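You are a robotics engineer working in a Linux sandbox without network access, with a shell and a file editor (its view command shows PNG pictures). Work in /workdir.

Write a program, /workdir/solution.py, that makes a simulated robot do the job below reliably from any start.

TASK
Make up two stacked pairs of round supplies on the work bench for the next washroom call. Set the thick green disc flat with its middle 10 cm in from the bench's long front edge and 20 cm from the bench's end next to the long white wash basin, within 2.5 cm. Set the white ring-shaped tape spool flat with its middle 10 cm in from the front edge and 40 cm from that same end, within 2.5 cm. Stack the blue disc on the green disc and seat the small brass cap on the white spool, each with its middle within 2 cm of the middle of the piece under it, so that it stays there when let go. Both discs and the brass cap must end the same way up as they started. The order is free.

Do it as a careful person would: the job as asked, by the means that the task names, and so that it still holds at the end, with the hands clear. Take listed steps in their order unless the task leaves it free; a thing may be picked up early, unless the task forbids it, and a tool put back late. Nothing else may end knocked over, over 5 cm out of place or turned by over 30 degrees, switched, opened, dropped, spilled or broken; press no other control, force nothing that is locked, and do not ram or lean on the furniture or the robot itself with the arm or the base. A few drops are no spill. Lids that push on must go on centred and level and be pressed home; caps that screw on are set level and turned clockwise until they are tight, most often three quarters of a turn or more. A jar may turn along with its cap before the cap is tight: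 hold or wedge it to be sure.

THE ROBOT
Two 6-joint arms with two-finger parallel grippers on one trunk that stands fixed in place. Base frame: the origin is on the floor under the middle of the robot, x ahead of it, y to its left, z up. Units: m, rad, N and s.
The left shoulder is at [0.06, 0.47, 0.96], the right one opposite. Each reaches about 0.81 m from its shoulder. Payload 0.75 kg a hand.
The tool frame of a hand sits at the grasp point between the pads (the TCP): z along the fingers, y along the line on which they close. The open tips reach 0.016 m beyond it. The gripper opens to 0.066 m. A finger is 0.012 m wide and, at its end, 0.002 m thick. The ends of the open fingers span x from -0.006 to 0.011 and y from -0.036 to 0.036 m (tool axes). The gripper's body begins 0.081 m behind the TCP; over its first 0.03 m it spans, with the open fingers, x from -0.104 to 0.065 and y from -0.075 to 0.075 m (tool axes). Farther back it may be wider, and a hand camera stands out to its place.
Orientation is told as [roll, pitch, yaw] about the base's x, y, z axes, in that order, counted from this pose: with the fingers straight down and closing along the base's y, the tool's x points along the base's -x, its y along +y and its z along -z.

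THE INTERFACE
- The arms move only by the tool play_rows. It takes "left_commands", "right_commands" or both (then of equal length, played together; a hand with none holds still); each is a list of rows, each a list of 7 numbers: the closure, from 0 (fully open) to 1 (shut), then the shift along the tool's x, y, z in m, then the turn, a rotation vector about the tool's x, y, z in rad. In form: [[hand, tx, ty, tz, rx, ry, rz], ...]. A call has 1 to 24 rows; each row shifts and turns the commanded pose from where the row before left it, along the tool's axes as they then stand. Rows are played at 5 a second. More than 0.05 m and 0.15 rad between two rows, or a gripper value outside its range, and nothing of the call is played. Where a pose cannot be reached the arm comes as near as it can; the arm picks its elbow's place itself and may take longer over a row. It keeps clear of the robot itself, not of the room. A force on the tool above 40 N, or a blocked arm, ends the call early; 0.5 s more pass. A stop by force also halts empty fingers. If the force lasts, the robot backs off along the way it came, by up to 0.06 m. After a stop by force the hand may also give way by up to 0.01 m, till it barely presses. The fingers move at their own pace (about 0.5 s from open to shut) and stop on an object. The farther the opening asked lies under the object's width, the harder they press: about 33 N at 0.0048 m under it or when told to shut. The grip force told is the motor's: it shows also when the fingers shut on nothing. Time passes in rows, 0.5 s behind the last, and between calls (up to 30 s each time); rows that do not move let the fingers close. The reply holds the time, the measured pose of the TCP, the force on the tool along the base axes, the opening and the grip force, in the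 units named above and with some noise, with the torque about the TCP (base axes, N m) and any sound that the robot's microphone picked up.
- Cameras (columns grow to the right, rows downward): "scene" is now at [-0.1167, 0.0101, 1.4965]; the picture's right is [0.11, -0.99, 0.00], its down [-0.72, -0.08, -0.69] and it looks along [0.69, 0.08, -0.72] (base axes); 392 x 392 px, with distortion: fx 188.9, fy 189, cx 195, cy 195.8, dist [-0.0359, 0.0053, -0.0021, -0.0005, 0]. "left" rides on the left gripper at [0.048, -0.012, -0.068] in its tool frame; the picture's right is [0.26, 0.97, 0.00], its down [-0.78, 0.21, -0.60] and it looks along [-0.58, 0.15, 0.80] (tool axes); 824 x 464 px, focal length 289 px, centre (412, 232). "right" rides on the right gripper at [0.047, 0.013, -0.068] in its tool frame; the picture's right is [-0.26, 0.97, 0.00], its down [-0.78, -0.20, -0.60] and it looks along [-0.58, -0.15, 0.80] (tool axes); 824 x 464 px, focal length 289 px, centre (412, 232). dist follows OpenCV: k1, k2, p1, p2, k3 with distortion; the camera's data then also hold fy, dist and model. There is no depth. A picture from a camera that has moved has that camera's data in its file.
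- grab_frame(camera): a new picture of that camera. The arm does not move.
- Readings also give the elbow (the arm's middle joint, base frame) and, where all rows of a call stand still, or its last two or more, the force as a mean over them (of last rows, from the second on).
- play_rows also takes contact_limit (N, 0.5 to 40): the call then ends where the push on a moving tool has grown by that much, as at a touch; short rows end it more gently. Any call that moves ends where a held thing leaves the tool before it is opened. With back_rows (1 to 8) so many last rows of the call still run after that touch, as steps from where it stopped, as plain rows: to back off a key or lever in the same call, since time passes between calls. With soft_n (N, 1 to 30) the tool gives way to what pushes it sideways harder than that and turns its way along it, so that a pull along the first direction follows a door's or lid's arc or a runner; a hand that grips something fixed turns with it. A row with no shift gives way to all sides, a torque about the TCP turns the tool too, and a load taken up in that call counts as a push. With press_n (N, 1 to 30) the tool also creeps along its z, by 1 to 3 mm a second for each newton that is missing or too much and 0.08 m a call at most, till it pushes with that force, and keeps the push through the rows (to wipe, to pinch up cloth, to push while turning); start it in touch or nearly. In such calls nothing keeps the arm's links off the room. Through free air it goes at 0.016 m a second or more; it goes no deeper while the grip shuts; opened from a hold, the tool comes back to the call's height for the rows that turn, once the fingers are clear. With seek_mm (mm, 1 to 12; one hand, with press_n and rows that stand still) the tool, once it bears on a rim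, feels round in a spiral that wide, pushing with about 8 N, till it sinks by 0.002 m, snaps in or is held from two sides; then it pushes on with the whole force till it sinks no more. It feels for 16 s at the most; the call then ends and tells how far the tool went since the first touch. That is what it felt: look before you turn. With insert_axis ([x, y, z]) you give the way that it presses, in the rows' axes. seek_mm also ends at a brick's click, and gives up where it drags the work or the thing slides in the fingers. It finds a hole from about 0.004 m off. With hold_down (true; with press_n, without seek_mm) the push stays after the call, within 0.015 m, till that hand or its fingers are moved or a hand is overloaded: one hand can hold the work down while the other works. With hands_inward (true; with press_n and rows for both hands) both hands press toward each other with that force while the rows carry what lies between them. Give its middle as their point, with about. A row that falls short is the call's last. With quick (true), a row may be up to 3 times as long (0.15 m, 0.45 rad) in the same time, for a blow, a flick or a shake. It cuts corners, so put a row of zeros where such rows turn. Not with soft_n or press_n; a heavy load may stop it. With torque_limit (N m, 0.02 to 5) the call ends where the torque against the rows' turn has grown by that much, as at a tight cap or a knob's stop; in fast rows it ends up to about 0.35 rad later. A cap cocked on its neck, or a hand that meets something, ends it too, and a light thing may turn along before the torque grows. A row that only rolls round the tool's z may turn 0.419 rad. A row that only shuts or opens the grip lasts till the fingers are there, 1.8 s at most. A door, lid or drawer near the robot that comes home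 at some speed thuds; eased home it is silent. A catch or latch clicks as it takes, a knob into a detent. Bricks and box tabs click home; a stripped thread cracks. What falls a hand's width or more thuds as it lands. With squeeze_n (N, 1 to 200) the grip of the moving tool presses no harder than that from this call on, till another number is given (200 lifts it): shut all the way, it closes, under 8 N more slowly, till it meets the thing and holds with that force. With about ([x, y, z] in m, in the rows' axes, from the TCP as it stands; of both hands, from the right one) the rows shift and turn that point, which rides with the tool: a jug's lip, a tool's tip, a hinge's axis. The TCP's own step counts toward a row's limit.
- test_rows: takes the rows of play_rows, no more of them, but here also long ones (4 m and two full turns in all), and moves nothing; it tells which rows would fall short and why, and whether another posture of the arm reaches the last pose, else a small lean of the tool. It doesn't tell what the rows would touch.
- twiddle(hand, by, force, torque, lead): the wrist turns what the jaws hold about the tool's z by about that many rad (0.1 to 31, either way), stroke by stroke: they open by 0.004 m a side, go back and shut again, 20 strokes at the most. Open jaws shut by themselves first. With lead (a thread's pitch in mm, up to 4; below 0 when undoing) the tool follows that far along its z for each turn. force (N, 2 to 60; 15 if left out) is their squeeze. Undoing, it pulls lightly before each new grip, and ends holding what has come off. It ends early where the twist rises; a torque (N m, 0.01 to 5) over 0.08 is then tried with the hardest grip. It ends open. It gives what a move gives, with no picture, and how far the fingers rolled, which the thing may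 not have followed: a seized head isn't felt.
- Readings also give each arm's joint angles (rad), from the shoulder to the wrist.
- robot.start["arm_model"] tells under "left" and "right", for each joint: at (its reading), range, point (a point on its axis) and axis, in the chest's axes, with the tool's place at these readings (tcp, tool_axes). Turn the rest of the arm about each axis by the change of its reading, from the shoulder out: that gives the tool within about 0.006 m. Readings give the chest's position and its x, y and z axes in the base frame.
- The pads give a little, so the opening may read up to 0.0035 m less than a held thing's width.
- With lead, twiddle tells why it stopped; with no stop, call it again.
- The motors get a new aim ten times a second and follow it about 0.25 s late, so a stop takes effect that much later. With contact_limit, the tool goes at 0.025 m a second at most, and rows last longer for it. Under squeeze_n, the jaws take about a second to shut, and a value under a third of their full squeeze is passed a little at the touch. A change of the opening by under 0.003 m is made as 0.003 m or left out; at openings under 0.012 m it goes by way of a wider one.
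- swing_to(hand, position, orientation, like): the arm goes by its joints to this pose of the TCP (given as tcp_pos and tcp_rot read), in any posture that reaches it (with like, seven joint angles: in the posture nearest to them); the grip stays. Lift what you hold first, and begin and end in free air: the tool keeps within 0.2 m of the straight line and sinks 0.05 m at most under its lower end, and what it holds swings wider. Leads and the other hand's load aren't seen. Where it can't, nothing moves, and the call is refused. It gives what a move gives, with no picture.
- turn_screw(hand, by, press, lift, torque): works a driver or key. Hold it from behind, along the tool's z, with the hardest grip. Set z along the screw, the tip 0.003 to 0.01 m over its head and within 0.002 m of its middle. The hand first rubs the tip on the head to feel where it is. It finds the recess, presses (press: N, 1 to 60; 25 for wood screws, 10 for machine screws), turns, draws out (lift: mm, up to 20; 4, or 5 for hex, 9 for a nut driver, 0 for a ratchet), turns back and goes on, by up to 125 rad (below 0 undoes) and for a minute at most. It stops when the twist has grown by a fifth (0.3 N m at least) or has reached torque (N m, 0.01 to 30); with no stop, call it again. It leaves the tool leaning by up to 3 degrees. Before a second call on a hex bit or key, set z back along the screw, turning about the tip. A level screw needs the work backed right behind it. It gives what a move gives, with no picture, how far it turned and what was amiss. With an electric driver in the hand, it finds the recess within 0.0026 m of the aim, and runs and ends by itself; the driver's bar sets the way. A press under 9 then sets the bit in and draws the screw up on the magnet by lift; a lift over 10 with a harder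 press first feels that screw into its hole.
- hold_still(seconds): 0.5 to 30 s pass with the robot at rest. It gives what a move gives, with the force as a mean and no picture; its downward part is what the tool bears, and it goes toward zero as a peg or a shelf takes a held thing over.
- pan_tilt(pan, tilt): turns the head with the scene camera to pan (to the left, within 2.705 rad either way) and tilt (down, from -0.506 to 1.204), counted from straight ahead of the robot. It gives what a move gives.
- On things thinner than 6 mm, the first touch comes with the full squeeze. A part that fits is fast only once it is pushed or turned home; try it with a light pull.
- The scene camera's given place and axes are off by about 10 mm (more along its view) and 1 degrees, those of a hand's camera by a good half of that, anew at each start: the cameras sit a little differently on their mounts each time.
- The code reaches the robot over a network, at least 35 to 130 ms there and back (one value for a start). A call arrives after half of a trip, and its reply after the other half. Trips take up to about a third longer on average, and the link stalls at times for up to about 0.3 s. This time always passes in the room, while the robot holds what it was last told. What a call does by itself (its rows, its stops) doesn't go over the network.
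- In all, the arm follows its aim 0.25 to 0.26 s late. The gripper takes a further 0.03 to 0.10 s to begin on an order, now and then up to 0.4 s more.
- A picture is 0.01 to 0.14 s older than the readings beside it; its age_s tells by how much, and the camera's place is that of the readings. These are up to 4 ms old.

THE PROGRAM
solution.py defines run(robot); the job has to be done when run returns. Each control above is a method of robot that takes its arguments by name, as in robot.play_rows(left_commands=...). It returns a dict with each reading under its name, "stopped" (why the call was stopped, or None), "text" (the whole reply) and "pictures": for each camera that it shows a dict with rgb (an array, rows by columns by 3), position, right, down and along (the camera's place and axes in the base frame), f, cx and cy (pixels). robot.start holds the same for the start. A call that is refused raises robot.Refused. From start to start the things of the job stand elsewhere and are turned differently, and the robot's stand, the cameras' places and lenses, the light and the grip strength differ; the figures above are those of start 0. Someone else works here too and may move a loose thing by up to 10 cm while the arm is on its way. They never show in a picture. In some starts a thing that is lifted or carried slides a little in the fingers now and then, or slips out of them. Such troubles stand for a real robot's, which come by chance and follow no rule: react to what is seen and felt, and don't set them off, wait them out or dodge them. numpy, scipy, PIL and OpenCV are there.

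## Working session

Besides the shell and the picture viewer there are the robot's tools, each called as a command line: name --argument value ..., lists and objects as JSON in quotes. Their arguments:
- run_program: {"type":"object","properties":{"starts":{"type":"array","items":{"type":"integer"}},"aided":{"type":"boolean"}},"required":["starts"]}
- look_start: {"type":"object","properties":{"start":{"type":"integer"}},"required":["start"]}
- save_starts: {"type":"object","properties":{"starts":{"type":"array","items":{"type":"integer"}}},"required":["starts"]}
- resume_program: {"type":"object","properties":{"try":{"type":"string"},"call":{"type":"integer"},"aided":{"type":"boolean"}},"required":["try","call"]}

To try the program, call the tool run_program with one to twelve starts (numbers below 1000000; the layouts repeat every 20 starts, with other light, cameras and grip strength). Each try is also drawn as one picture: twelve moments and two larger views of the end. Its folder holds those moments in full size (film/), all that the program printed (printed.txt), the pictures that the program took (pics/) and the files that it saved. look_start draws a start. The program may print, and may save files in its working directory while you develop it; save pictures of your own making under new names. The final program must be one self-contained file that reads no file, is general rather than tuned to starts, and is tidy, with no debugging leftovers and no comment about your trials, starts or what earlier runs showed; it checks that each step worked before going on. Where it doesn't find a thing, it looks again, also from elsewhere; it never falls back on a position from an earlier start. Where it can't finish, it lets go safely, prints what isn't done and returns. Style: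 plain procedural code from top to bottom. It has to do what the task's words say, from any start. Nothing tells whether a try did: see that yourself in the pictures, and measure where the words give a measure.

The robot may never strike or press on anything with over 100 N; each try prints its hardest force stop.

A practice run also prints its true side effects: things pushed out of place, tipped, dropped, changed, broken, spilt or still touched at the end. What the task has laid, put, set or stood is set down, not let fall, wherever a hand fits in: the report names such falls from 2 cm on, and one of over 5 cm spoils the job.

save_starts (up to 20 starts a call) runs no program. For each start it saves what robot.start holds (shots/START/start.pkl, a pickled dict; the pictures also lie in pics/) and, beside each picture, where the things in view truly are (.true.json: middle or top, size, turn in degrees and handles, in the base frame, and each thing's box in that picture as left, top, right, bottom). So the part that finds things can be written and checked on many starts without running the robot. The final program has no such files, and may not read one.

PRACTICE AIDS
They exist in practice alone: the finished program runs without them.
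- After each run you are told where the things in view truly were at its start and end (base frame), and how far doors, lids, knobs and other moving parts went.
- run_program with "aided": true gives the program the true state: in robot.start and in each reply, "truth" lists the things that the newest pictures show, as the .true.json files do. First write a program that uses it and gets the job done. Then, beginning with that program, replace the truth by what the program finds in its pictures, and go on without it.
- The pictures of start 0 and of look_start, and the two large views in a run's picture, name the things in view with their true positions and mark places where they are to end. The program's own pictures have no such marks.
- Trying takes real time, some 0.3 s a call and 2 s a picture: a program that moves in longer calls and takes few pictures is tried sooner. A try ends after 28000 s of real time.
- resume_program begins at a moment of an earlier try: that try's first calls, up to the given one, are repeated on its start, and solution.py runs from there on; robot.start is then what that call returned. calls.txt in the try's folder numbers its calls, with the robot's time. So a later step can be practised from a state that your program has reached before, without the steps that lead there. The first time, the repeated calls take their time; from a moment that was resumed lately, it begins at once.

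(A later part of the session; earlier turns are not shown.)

```bash
cd /workdir; cut -c1-230 runs/008_start0/trace.txt | head -150
```

```text
        opening 0.066 0.0659 0.0 [-0.1  0.9 -0.5] 
        opening 0.066 0.0659 0.1 [-0.4  0.3 -0.1] 
    8.2 move l [ 400.  240. 1100.]  err [-1.5  0.5  3.6] elb 1.62 F [-10.0, 9.8, -7.7] op 0.0659  
        LOOK 0 l tw [ 2.3 -1.3  1.6] eye 0.98  |cap [579 266 864][-3 -2  4] 0.93 d9 |blue [614  73 864][-1 -1  4] 0.93 d10 |spool [592 419 862][ 0 -2  2] 1.00 d9 |green [ 565 -235  860][ 2 -4  0] 0.97 d13
        bench [499.5] [] {}
   12.0 move l [ 360.  380. 1120.]  err [-4.9 -1.3  4.4] elb 1.78 F [11.7, -4.7, 8.1] op 0.0659  
   14.6 move r [ 420. -220. 1060.]  err [-2.7 -1.3  3.5] elb 1.60 F [-10.6, -10.6, -6.2] op 0.0659  
        LOOK 1 r tw [ 1.5  0.2 -3.3] eye 0.91  |cap [586 268 861][4 0 1] 0.91 d15 |blue [614  69 865][-1 -5  5] 0.99 d10 |green [ 564 -231  865][1 0 5] 0.98 d7
        bench [499.5 505. ] [-259.] {'green': array([603.7, -58.6, 863.6]), 'spool': array([601.7, 141.3, 863.6])}
   18.5 move r [ 360. -380. 1120.]  err [-2.5  2.6  3.1] elb 1.79 F [11.2, 4.6, 7.3] op 0.0659  
   22.1 move l [ 440.  100. 1040.]  err [ 0.8 -1.6 -2.1] elb 1.26 F [-13.2, 16.2, -6.7] op 0.0659  
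        LOOK 2 l tw [ 2.2 -1.8  1.5] eye 0.98  |cap [581 266 865][-1 -2  5] 0.91 d8 |blue [615  74 865][0 0 5] 1.00 d7 |spool [593 420 864][ 1 -1  4] 0.99 d10 |green [ 566 -234  862][ 3 -3  2] 0.99 d10
        bench [499.5 505.  501.3] [-259.] {'green': array([603.7, -58.6, 862.4]), 'spool': array([601.7, 141.3, 862.4])}
   26.6 move l [ 360.  380. 1120.]  err [-3.   2.8 -1.1] elb 1.79 F [11.2, -4.1, 6.9] op 0.0659  
   28.9 move r [ 440. -320. 1040.]  err [ 1.  -1.6  1.4] elb 1.70 F [-12.5, -6.6, -5.1] op 0.0659  
        LOOK 3 r tw [ 1.2 -0.2 -3.3] eye 1.00  |blue [614  67 864][-1 -7  4] 0.84 d13 |green [ 565 -232  863][ 2 -1  3] 0.95 d7
        bench [499.5 505.  501.3 499.6] [-259.  -261.5] {'green': array([600.8, -60.1, 863.6]), 'spool': array([600. , 139.9, 863.6])}
PLAN ('green', 'right', array([ 564.6, -232.5,  863.5]), array([600.8, -60.1, 863.6]), None, 'tilt 35 yaw 25 37 cost 1.7')
   32.4 move r [ 533.5 -247.1  950.6]  err [ 0.7  0.  -2. ] elb 1.71 F [-14.6, -7.2, 0.2] op 0.0659  
        opening 0.066 0.0659 0.0 [0.5 0.3 0.4] 
        LOOK 4 r tw [ 2.   0.3 -3.2] eye 1.00  |blue [617  77 861][2 3 1] 0.99 d10 |green [ 564 -230  863][1 1 3] 0.96 d3
   36.3 move r [ 549.4 -237.   911.9]  err [-0.1 -0.4 -2. ] elb 1.69 F [-14.3, -7.4, 2.0] op 0.0659  
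        LOOK 5 r tw [ 2.1  0.4 -3.1] eye 1.00  |blue [617  79 861][2 5 1] 0.83 d13 |green [ 630 -168  862][0 1 2] 0.96 d4
   38.2 move r [ 532.7 -244.8  950.2]  err [-0.4 -0.5 -2.6] elb 1.72 F [16.8, 7.1, -3.0] op 0.0659  
PLAN ('green', 'right', array([ 630.2, -168.1,  862.4]), array([600.8, -60.1, 863.6]), None, 'tilt 35 yaw 28 37 cost 1.7')
   40.1 move r [ 599.7 -184.2  949.5]  err [-0.1 -0.2  0. ] elb 1.26 F [-20.3, -10.8, -3.7] op 0.0659  
        opening 0.066 0.0659 0.1 [0.5 0.4 0.2] 
        LOOK 6 r tw [ 1.9  0.4 -3.2] eye 1.00  |blue [618  76 861][3 2 1] 0.99 d7 |green [ 632 -168  863][2 1 3] 0.97 d3
   44.0 move r [ 617.4 -175.1  911.6]  err [ 0.3 -1.3 -2.4] elb 1.20 F [-18.8, -9.3, 0.7] op 0.0659  
        LOOK 7 r tw [ 2.   0.5 -3.2] eye 1.00  |blue [618  78 861][3 4 1] 0.78 d8 |green [ 632 -167  862][2 2 2] 0.97 d2
   46.3 move r [ 626.7 -170.   884.2]  err [ 0.1 -1.3 -0.4] elb 1.17 F [-20.2, -11.2, 0.6] op 0.0659  
        LOOK 8 r tw [ 2.   0.3 -3.1] eye 1.00  |green [ 632 -167  862][2 2 2] 0.84 d2
        opening 0 0.0494 17.6 [1.1 0.8 0.3] 
   50.3 move r [ 624.9 -172.1  904. ]  err [-0.1 -2.7 -8.4] elb 1.16 F [-3.0, -1.5, -9.3] op 0.0494  
   51.3 move r [ 624.9 -172.1  904. ] trim err [ 0.6 -0.1 -1.4] elb 1.14 F [-4.1, -3.2, -10.1] op 0.0494  
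   54.0 move r [594.7 -64.7 904.1]  err [ 0.6 -1.8  3.5] elb 0.88 F [-20.4, -16.2, -3.3] op 0.0494  
        LOOK 9 r tw [ 2.2  1.2 -4.6] eye 1.00  |green [599 -62 885][2 2 2] 0.88 d1 |blue [620  74 863][5 0 3] 0.80 d7 held_at [ 7.2 -0.  22.8]
   56.2 move r [595.  -64.4 890.7]  err [-1.8  0.1 -0. ] elb 0.93 F [6.0, 4.9, 5.4] op 0.0494  
        LOOK 10 r tw [ 2.1  0.5 -4. ] eye 1.00  |green [597 -61 869][2 1 2] 0.87 d1 |cap [595 307 857][13 39 -3] 0.80 d14 held_at [ 7.8  0.3 21.9]
        shift [-0.  -0.  -9.6] [ 0.8  0.4 -6.7] [7.1, 5.1, 8.6] 
        relax [ 0.4 -0.3  0. ] [-1.9, 0.4, -2.4] 
        opening 0.066 0.0656 0.1 [ 1.3 -1.6  0.2] 
   61.7 move r [591.  -69.3 912.3]  err [ 0.7 -0.3 -1.9] elb 0.95 F [24.7, 16.7, -1.9] op 0.0656  
   63.5 move r [572.4 -83.4 949.2]  err [ 0.9 -0.3  1.4] elb 1.06 F [16.8, 13.2, -1.6] op 0.0656  
        opening 0.066 0.0656 0.0 [-0.1 -0.4  0.2] 
        LOOK 11 r tw [ 2.   0.4 -3.1] eye 1.00  |cap [586 281 858][ 4 13 -2] 0.95 d13 |blue [618  76 861][3 2 1] 0.84 d7 |spool [593 413 863][ 1 -8  3] 0.82 d22 |green [600 -61 862][2 2 2] 0.97 d3
PLAN ('spool', 'left', array([592.6, 419.7, 863.6]), array([600. , 139.9, 863.6]), None, 'tilt 25 yaw -5 -31 cost 0.2')
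   70.5 move r [ 360. -380. 1120.]  err [-5.4 -3.4  8.7] elb 1.79 F [8.8, 3.3, 4.2] op 0.0656  
   74.0 move l [567.4 422.  948.8]  err [-0.1  0.8 -2. ] elb 1.60 F [-17.2, 0.1, -1.8] op 0.0659  
        opening 0.065 0.0659 0.1 [0.4 0.1 0.3] 
        LOOK 12 l tw [ 2.  -1.6  2. ] eye 0.98  |cap [591 274 867][9 6 7] 0.95 d5 |spool [597 424 867][5 3 7] 0.95 d4
   77.9 move l [585.4 425.  915.2]  err [ 0.2 -0.4 -0.9] elb 1.57 F [-17.1, 0.6, 0.0] op 0.0659  
        LOOK 13 l tw [ 1.9 -1.2  2.3] eye 0.98  |spool [596 424 865][4 3 5] 0.92 d3
   80.0 move l [591.7 424.8 885.6]  err [0.9 0.5 0.3] elb 1.58 F [1.9, -0.3, 5.4] op 0.0659  
        LOOK 14 l tw [ 1.7 -1.1  2.1] eye 0.98  |spool [595 424 865][3 3 5] 0.80 d2
        opening 0 0.0427 19.4 [-0.4  0.1 -0.9] 
   84.7 move l [587.6 425.8 921.9]  err [-0.3  0.2 -7.9] elb 1.55 F [-1.9, -0.3, -9.7] op 0.0427  
   85.7 move l [587.6 425.8 921.9] trim err [ 1.6  1.3 -2.4] elb 1.55 F [20.1, -0.6, -0.6] op 0.0427  
   90.8 move l [598.3 140.9 921.1]  err [-3.5 -1.1 -0.1] elb 0.95 F [-23.1, 15.0, -4.5] op 0.0427  
        LOOK 15 l tw [ 2.4 -0.6  1.9] eye 0.98  |spool [598 139 901][3 1 7] 0.89 d1 |blue [619  75 866][4 1 6] 0.75 d5 |green [604 -60 867][6 3 7] 0.78 d7 held_at [ 5.8 -0.1 19.6]
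   92.9 move l [597.5 141.6 891.2]  err [-1.4 -0.3 -1.2] elb 1.02 F [3.9, -2.8, 5.9] op 0.0427  
        LOOK 16 l tw [ 2.2 -0.8  2. ] eye 0.98  |spool [598 140 870][2 1 7] 0.89 d1 held_at [ 6.5 -0.2 18.7]
        shift [-0.  -0.  -8.4] [ 1.5 -0.8 -3.6] [12.3, -7.3, 12.1] 
        relax [0.5 0.  0.2] [-1.8, 0.7, -1.1] 
        opening 0.065 0.0645 0.0 [ 0.   0.2 -0.2] 
   98.2 move l [594.4 142.9 915.4]  err [ 1.4 -0.2 -3.9] elb 1.01 F [-2.5, 2.0, -9.0] op 0.0645  
   99.8 move l [579.4 151.8 951.4]  err [ 0.6 -0.6 -0.5] elb 1.06 F [22.8, -14.1, 1.0] op 0.0645  
        opening 0.066 0.0645 0.0 [-0.3  0.2  0. ] 
        LOOK 17 l tw [ 2.4 -0.6  1.6] eye 0.99  |blue [619  75 866][4 1 6] 0.92 d4 |spool [602 139 866][4 1 6] 0.98 d3 |green [603 -60 867][5 3 7] 0.82 d8
PLAN ('blue', 'left', array([619.5,  74.6, 865.7]), array([599.6, -61.2, 883.8]), 'green', 'tilt 50 yaw -65 -45 cost 14.0')
  104.3 move l [600.2 116.4 950. ]  err [1.7 1.9 0.2] elb 1.16 F [-22.0, 7.0, 0.0] op 0.0645  
        opening 0.065 0.0645 0.1 [0.3 0.  0.3] 
        LOOK 18 l tw [ 2.1  1.  -0.6] eye 0.99  |blue [622  77 871][ 7  3 11] 0.97 d3 |green [606 -64 869][ 8 -1  9] 0.95 d7
  108.7 move l [613.1  96.7 913.7]  err [1.1 2.1 0.1] elb 1.12 F [-17.2, 9.6, 3.2] op 0.0645  
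        LOOK 19 l tw [ 1.9  0.9 -0.7] eye 0.99  |blue [623  78 871][ 8  4 11] 0.98 d3 |spool [605 143 872][ 7  5 12] 0.74 d2 |green [606 -64 870][ 8 -1 10] 0.83 d6
  111.2 move l [619.4  84.5 890. ]  err [-1.   0.9 -2.1] elb 1.07 F [-20.5, 10.4, 3.1] op 0.0645  
        LOOK 20 l tw [ 1.9  0.8 -0.9] eye 0.99  |blue [623  77 871][ 8  3 11] 0.77 d2
        opening 0 0.0416 19.4 [ 1.5 -0.6  1.3] 
  115.5 move l [617.1  90.8 916.5]  err [-1.8  1.6 -7.7] elb 1.08 F [14.6, -8.3, -7.4] op 0.0416  
  116.5 move l [617.1  90.8 916.5] trim err [1.2 0.1 2.7] elb 1.05 F [-2.5, 0.3, -7.9] op 0.0416  
  119.5 move l [593.4 -55.1 918.1]  err [-1.4 -1.1 -2.8] elb 0.53 F [-23.2, 23.4, -1.3] op 0.0416  
        LOOK 21 l tw [ 1.7 -0.5  0.8] eye 0.99  |blue [598 -60 897][5 3 9] 0.85 d1 |green [602 -60 870][ 4  3 10] 0.82 d2 held_at [10.7  0.4 16.4]
  121.0 move l [597.2 -56.3 916.7] trim err [-2.  -0.3 -1. ] elb 0.44 F [-25.2, 23.5, -1.8] op 0.0416  
  122.0 move l [597.2 -56.3 916.7] trim err [ 0.5  0.4 -6.5] elb 0.44 F [-21.2, 20.0, 1.1] op 0.0416  
  123.0 move l [597.2 -56.3 916.7] trim err [-0.4  1.6 -6.3] elb 0.42 F [-17.4, 17.0, 0.1] op 0.0416  
  124.0 move l [597.2 -56.3 916.7] trim err [ 0.8  0.  -6.5] elb 0.40 F [15.0, -13.0, 2.8] op 0.0416  
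  125.0 move l [597.2 -56.3 916.7] trim err [0.4 0.3 8.3] elb 0.35 F [-19.6, 19.4, -0.6] op 0.0416  
PRINT Note: the left hand stays 0.008 m off its way.
  126.1 move l [597.6 -56.  924.7] trim err [-1.  -0.2 -8.2] elb 0.36 F [10.4, -9.5, 3.7] op 0.0416  
  127.2 move l [597.6 -56.  924.7] trim err [ 0.4 -0.2 -2.5] elb 0.34 F [8.4, -8.2, 1.2] op 0.0416  
  129.8 move l [545.9  43.2 924.7]  err [-2.7  0.8 -4.3] elb 1.40 F [17.4, -16.1, -4.5] op 0.0416  
        LOOK 22 l tw [ 1.6 -0.1 -0.6] eye 0.99  |blue [549  39 901][7 4 9] 0.88 d1 |spool [605 142 869][7 4 9] 0.77 d4 |green [605 -63 867][7 0 7] 0.71 d12 held_at [10.   0.4 17.3]
  132.0 move l [545.   43.9 895.5]  err [-0.7  1.8 -6.1] elb 1.43 F [3.3, -1.4, 5.3] op 0.0416  
  133.0 move l [545.   43.9 895.5] trim err [ 0.5  2.1 -2.5] elb 1.43 F [1.6, -0.5, -8.9] op 0.0416  
  134.0 move l [545.   43.9 895.5] trim err [-0.1 -0.2  1. ] elb 1.42 F [-2.7, 2.6, -9.6] op 0.0416  
        LOOK 23 l tw [ 1.6 -0.3 -0.7] eye 0.99  |blue [551  40 878][7 5 9] 0.90 d1 |spool [604 142 869][6 4 9] 0.80 d4 held_at [10.   0.4 17.6]
        shift [-0.  -0.  -9.9] [ 2.8 -2.2  4.8] [10.8, -7.9, -0.7] 
        relax [ 0.1 -0.1  0.3] [-2.4, 2.5, -1.1] 
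        opening 0.065 0.0645 0.1 [0.2 0.1 0.3] 
  139.4 move l [542.1  46.6 928.2]  err [ 1.4 -1.2  4.6] elb 1.43 F [15.2, -14.3, -4.0] op 0.0645  
  141.2 move l [518.6  67.  966.9]  err [ 1.4 -0.2  2.6] elb 1.55 F [15.5, -12.9, -4.3] op 0.0645  
        opening 0.066 0.0645 0.0 [-0.3  0.1 -0.1] 
        LOOK 24 l tw [ 1.6 -0.3 -0.4] eye 0.99  |blue [553  37 869][5 5 9] 0.85 d4 |spool [602 143 870][ 4  5 10] 0.98 d4 |green [603 -58 869][5 5 9] 0.96 d6
        opening 0.0865 0.0645 0.1 [-0.8  0.5 -0.3] 
        opening 0.066 0.0645 0.1 [-0.2  0.1  0.1] 
  149.4 move l [ 400.  240. 1100.]  err [-1.4  3.6  4.6] elb 1.64 F [0.7, 0.0, -9.7] op 0.0645  
        LOOK 25 l tw [ 2.4 -1.5  1.6] eye 0.99  |cap [575 266 871][-7 -2 11] 0.94 d9 |blue [546  36 868][-2  4  8] 0.99 d9 |spool [594 140 869][-4  2  9] 0.99 d9 |green [594 -58 868][-4  5  8] 0.97 d11
  152.5 move l [ 360.  380. 1120.]  err [-4.6 -1.2  7.2] elb 1.76 F [10.2, -4.8, 4.8] op 0.0645  
  155.2 move r [ 420. -220. 1060.]  err [2.5 2.1 2. ] elb 1.58 F [-8.6, -6.6, -2.0] op 0.0656  
        LOOK 26 r tw [ 1.5  0.6 -3.4] eye 1.00  |cap [586 270 858][ 4  2 -2] 0.89 d15 |blue [550  30 861][ 2 -2  1] 0.96 d9 |spool [598 133 862][ 0 -5  2] 0.99 d11 |green [598 -65 862][ 0 -2  2] 0.88 d8
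PLAN ('blue', 'right', array([549.9,  30.2, 861.4]), array([598.2, -65. , 883.8]), 'green', 'tilt 40 yaw 46 37 cost 3.2')
  159.3 move r [522.9   2.7 947. ]  err [ 1.1 -3.7 -3. ] elb 1.04 F [-18.6, -18.6, -2.2] op 0.0656  
        opening 0.065 0.0656 0.0 [0.2 0.7 0.7] 
        LOOK 27 r tw [ 2.   1.5 -3. ] eye 1.00  |blue [549  34 862][1 2 2] 0.97 d3 |spool [598 138 862][0 0 2] 1.00 d7 |green [597 -61 862][-1  2  2] 0.97 d4
  163.5 move r [536.3  20.7 908.1]  err [-0.7 -0.4 -3.2] elb 0.94 F [-19.3, -21.0, -0.2] op 0.0656  
  164.5 move r [536.3  20.7 908.1] trim err [-0.5  0.3 -2.4] elb 0.93 F [-19.2, -19.8, -0.4] op 0.0656  
        LOOK 28 r tw [ 1.9  1.3 -3. ] eye 1.00  |blue [549  34 862][1 2 2] 0.97 d2 |spool [599 138 862][1 0 2] 0.98 d6 |green [598 -61 862][0 2 2] 0.80 d3
  167.2 move r [544.8  29.4 882.3]  err [ 1.9 -0.2  0.8] elb 0.84 F [-23.7, -22.3, -0.3] op 0.0656  
        LOOK 29 r tw [ 1.9  1.4 -3. ] eye 1.00  |blue [550  34 861][2 2 1] 0.88 d2 |spool [598 138 862][0 0 2] 0.97 d6
        opening 0 0.041 19.7 [0.6 0.3 0.3] 
  171.6 move r [542.3  24.4 919.4]  err [-2.1 -0.3 -8.9] elb 0.84 F [12.2, 10.5, -4.7] op 0.041  
  172.6 move r [542.3  24.4 919.4] trim err [0.5 0.4 1.2] elb 0.81 F [-4.7, -4.1, -8.7] op 0.041  
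  175.3 move r [592.7 -69.1 920.1]  err [-0.9 -1.1 -5.8] elb 1.06 F [25.0, 18.7, -0.4] op 0.041  
  176.3 move r [592.7 -69.1 920.1] trim err [ 1.  -0.9  1.8] elb 1.05 F [-3.1, -2.8, -9.5] op 0.041  
        LOOK 30 r tw [ 1.9  0.5 -2.8] eye 1.00  |blue [597 -66 900][1 2 2] 0.89 d1 |cap [585 282 858][ 3 14 -2] 0.86 d12 |spool [599 138 861][1 0 1] 1.00 d7 |green [599 -61 862][1 2 2] 0.82 d2 held_at [ 9.5  0.3 20.8]
  179.0 move r [594.7 -65.3 911.9] trim err [-0.7  2.4  2.7] elb 1.02 F [-22.2, -18.6, -2.2] op 0.041  
  180.0 move r [594.7 -65.3 911.9] trim err [ 0.4 -1.8 -2. ] elb 1.03 F [-2.9, -2.7, 3.6] op 0.041  
  181.0 move r [594.7 -65.3 911.9] trim err [-0.6 -0.5 -1.4] elb 1.02 F [-7.5, -6.9, 0.7] op 0.041  
        LOOK 31 r tw [ 2.2  0.4 -2.9] eye 1.00  |blue [598 -63 888][2 1 2] 0.89 d1 |cap [585 283 860][ 3 15  0] 0.82 d12 |spool [599 137 862][ 1 -1  2] 1.00 d7 |green [599 -61 862][1 2 2] 0.85 d2 held_at [ 9.6 -0.1 20.9]
        shift [-0.  -0.  -7.8] [1.9 1.4 1.1] [-0.3, 0.2, 4.3] 
        relax [ 0.3 -0.2 -0.1] [0.1, 1.1, -3.7] 
        opening 0.065 0.0651 0.1 [-0.5 -0.1  0. ] 
  186.9 move r [590.6 -68.6 939.1]  err [-0.7 -0.3 -2.7] elb 1.02 F [3.7, 2.5, -6.6] op 0.0651  
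  188.8 move r [569.9 -84.3 976.5]  err [ 1.  -0.1  5.7] elb 1.14 F [20.5, 16.2, 0.1] op 0.0651  
        opening 0.066 0.0651 0.0 [-0.2 -0.2 -0.1] 
        LOOK 32 r tw [ 2.2  0.8 -3.2] eye 1.00  |cap [587 279 859][ 5 11 -1] 0.95 d12 |blue [600 -63 885][1 1 3] 0.94 d3 |spool [600 138 862][2 0 2] 1.00 d8
PLAN ('cap', 'left', array([587.3, 279.5, 858.7]), array([600.4, 138. , 876.9]), 'spool', 'tilt 25 yaw -20 -32 cost 0.2')
  195.4 move r [ 360. -380. 1120.]  err [-3.7 -3.5 10.9] elb 1.78 F [8.9, 4.2, 5.4] op 0.0651  
  198.9 move l [563.4 288.1 949.4]  err [ 0.2 -1.5 -5.8] elb 1.48 F [-17.1, 6.4, -1.5] op 0.0645  
        opening 0.042 0.0421 0.0 [ 1.4 -0.5  0.6] 
        LOOK 33 l tw [ 2.3 -1.9  0.5] eye 0.99  |cap [586 270 868][4 2 8] 0.94 d4 |spool [602 143 868][4 5 8] 0.96 d5
  203.4 move l [574.6 273.8 922.1]  err [ 0.6 -0.6 -2.3] elb 1.45 F [-19.1, 8.5, -1.8] op 0.0421  
        LOOK 34 l tw [ 2.3 -0.8  0.5] eye 0.99  |cap [584 269 867][2 1 7] 0.95 d3 |spool [602 142 866][4 4 6] 0.95 d5
  206.1 move l [579.6 270.9 892.7]  err [-1.1  0.4 -1.4] elb 1.48 F [3.3, -1.7, 5.6] op 0.0421  
        LOOK 35 l tw [ 2.2 -0.5  0.5] eye 0.99  |cap [583 270 867][1 2 7] 0.95 d2 |spool [603 141 865][5 3 5] 0.67 d6
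        opening 0 0.0189 18.2 [-0.3  0.1 -1.6] 
  211.1 move l [574.8 272.6 918.5]  err [-1.6  1.9 -9.5] elb 1.49 F [1.8, 0.4, -8.9] op 0.0189  
  212.1 move l [574.8 272.6 918.5] trim err [-1.7  0.9 -3. ] elb 1.46 F [-1.1, 0.7, -9.0] op 0.0189  
  215.1 move l [596.8 140.2 917.9]  err [ 1.4 -1.   1.8] elb 0.96 F [-23.5, 14.3, -2.9] op 0.0189  
        LOOK 36 l tw [ 2.3 -0.8  1. ] eye 0.99  |cap [603 136 896][1 1 7] 0.84 d1 |spool [601 138 866][3 0 6] 0.88 d3 held_at [ 5.1 -0.4 23.3]
```

View /workdir/runs/008_start0/film.png

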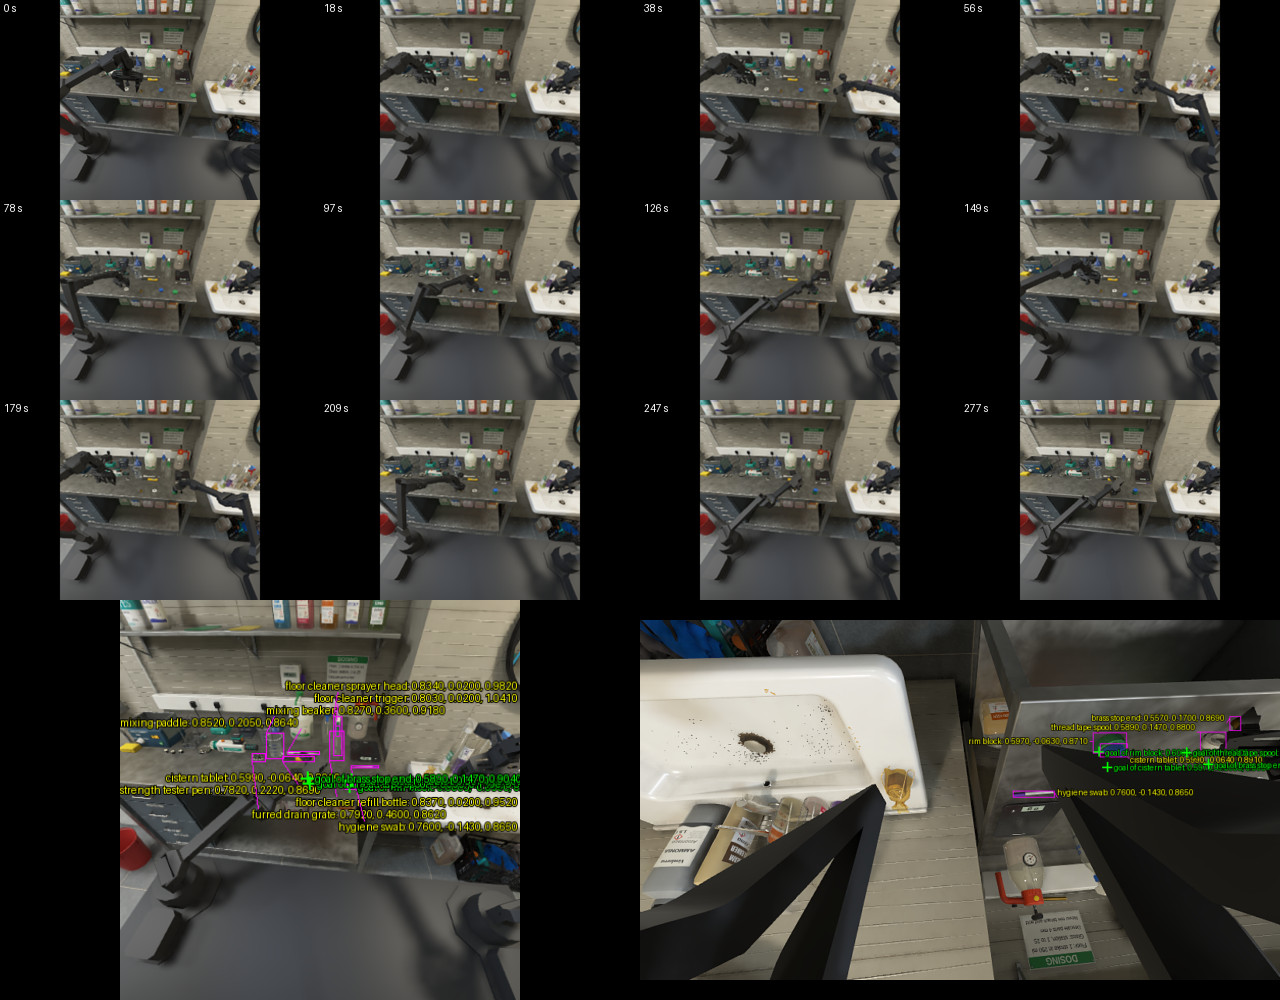

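```bash
cd /workdir; cut -c1-250 runs/008_start0/trace.txt | tail -n +151
```

```text
  217.5 move l [597.1 141.4 909.6] trim err [ 1.1  3.3 -2.8] elb 1.00 F [7.7, -5.0, 5.8] op 0.0189  
  218.5 move l [597.1 141.4 909.6] trim err [-1.  -1.   0.6] elb 0.99 F [-22.4, 13.9, -3.5] op 0.0189  
        LOOK 37 l tw [ 2.3 -0.8  1.5] eye 0.99  |cap [600 138 888][0 2 9] 0.71 d1 |spool [602 138 866][4 0 6] 0.85 d3 held_at [ 6.  -0.2 22.1]
        shift [ -0.   -0.  -10.2] [ 2.5 -1.4 -1.8] [5.1, -1.8, 6.1] 
        relax [ 0.   0.1 -0.3] [-4.4, 1.0, -2.5] 
        opening 0.042 0.0421 0.1 [0.3 0.5 0.1] 
  224.2 move l [595.2 141.9 937.2]  err [-0.5  0.4 -7.4] elb 0.97 F [-2.3, 1.6, -8.7] op 0.0421  
  226.0 move l [580.3 150.9 973.2]  err [ 0.1  0.9 -1.3] elb 1.00 F [16.1, -8.1, -1.5] op 0.0421  
        opening 0.066 0.0659 0.1 [-0.5  1.1 -0.1] 
        LOOK 38 l tw [ 2.7 -0.3  1.7] eye 0.99  |cap [602 137 884][-1  2  9] 0.79 d4 |blue [604 -62 887][5 2 5] 0.79 d9 |spool [601 139 866][3 1 6] 0.84 d4 |green [601 -58 867][4 5 7] 0.80 d8
PLAN None
  231.4 move l [ 400.  240. 1100.]  err [0.5 3.4 5.5] elb 1.65 F [13.4, -7.6, 5.7] op 0.0659  
        LOOK 39 l tw [ 2.3 -1.2  1.5] eye 0.99  |cap [597 136 884][-6  1  9] 0.81 d9 |blue [598 -63 888][-1  1  6] 0.99 d11 |spool [597 138 867][-1  0  7] 0.77 d9 |green [597 -62 866][0 1 6] 0.82 d11
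  234.2 move l [ 360.  380. 1120.]  err [-2.4 -1.6  4.5] elb 1.77 F [11.7, -4.7, 7.8] op 0.0659  
  236.9 move r [ 420. -220. 1060.]  err [-1.5  0.8  5.2] elb 1.58 F [-10.6, -10.0, -6.4] op 0.0651  
        LOOK 40 r tw [ 1.4  0.6 -3.3] eye 1.00  |cap [618 153 861][ 15  18 -14] 0.90 d13 |spool [598 134 861][ 0 -4  1] 0.81 d12 |green [597 -64 861][ 0 -1  1] 0.73 d9
PLAN ('cap', 'left', array([617.8, 153.4, 861.4]), array([597.5, 133.7, 875.4]), 'spool', 'tilt 30 yaw 30 -32 cost 16.5')
  240.1 move r [ 360. -380. 1120.]  err [-1.6  0.2  4.8] elb 1.79 F [11.5, 4.7, 7.4] op 0.0651  
  244.4 move l [591.9 138.2 951.8]  err [-10.4   6.7 -30.7] elb 0.34 F [-17.6, 14.6, -2.4] op 0.0659  
  246.0 move l [591.9 138.2 951.8]  err [ -9.5  11.6 -36.8] elb 0.29 F [3.0, -4.1, 4.8] op 0.0659  
  247.5 move l [591.9 138.2 951.8]  err [ -9.4   8.1 -37.9] elb 0.32 F [-3.8, 4.5, -6.7] op 0.0659  
  249.0 move l [591.9 138.2 951.8]  err [ -8.9   7.9 -32.2] elb 0.27 F [-1.9, 2.5, 3.0] op 0.0659  
  250.5 move l [591.9 138.2 951.8]  err [ -8.3   6.2 -35.7] elb 0.19 F [0.5, 0.6, -6.3] op 0.0659  
PRINT Note: the left hand stays 0.037 m off its way.
        opening 0.0879 0.0659 0.1 [-0.7  0.9 -1.9] 
  253.8 move l [579.3 142.2 943. ]  err [-28.1  18.6 -49.9] elb 0.30 F [-14.2, 11.1, 6.2] op 0.0656  
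  256.5 move l [579.3 142.2 943. ]  err [-21.8  22.8 -58.2] elb 0.33 F [-13.8, 10.1, 2.0] op 0.0659  
  259.3 move l [579.3 142.2 943. ]  err [-25.3  19.1 -58.1] elb 0.33 F [13.6, -13.2, 8.7] op 0.0653  
  262.1 move l [579.3 142.2 943. ]  err [-25.6  21.5 -58.1] elb 0.34 F [15.7, -15.0, 8.7] op 0.0659  
  265.0 move l [579.3 142.2 943. ]  err [-25.5  22.8 -57.9] elb 0.33 F [6.3, -6.3, 10.3] op 0.0659  
PRINT Stopped: the left hand stays 0.067 m off its way.
        opening 0.0879 0.0659 0.1 [-0.1  0.   0.1] 
  268.2 move l [551.7 160.7 914. ]  err [-21.8  15.8 -25.3] elb 0.28 F [-6.9, 3.6, 4.8] op 0.0648 stopped in row 5 (left hand): the force on the tool passed its limit at 43 N (the readings are from after the stop); the commanded pose is now the measu
  270.3 move l [551.7 160.7 914. ]  err [-23.4  17.5 -25.5] elb 0.27 F [-5.6, 1.9, 21.9] op 0.0659  
  272.6 move l [551.7 160.7 914. ]  err [-26.4  20.7 -24.6] elb 0.33 F [-11.2, 11.4, -1.4] op 0.0659 stopped in row 6 (left hand): the force on the tool passed its limit at 42 N (the readings are from after the stop); the commanded pose is now the me
  274.8 move l [551.7 160.7 914. ]  err [-29.4  22.2 -25.7] elb 0.30 F [5.7, -14.6, 38.2] op 0.0629  
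  277.0 move l [551.7 160.7 914. ]  err [-30.7  23.4 -23.9] elb 0.31 F [-11.0, 9.5, -0.6] op 0.0659 stopped in row 7 (left hand): the force on the tool passed its limit at 40 N (the readings are from after the stop); the commanded pose is now the mea
```

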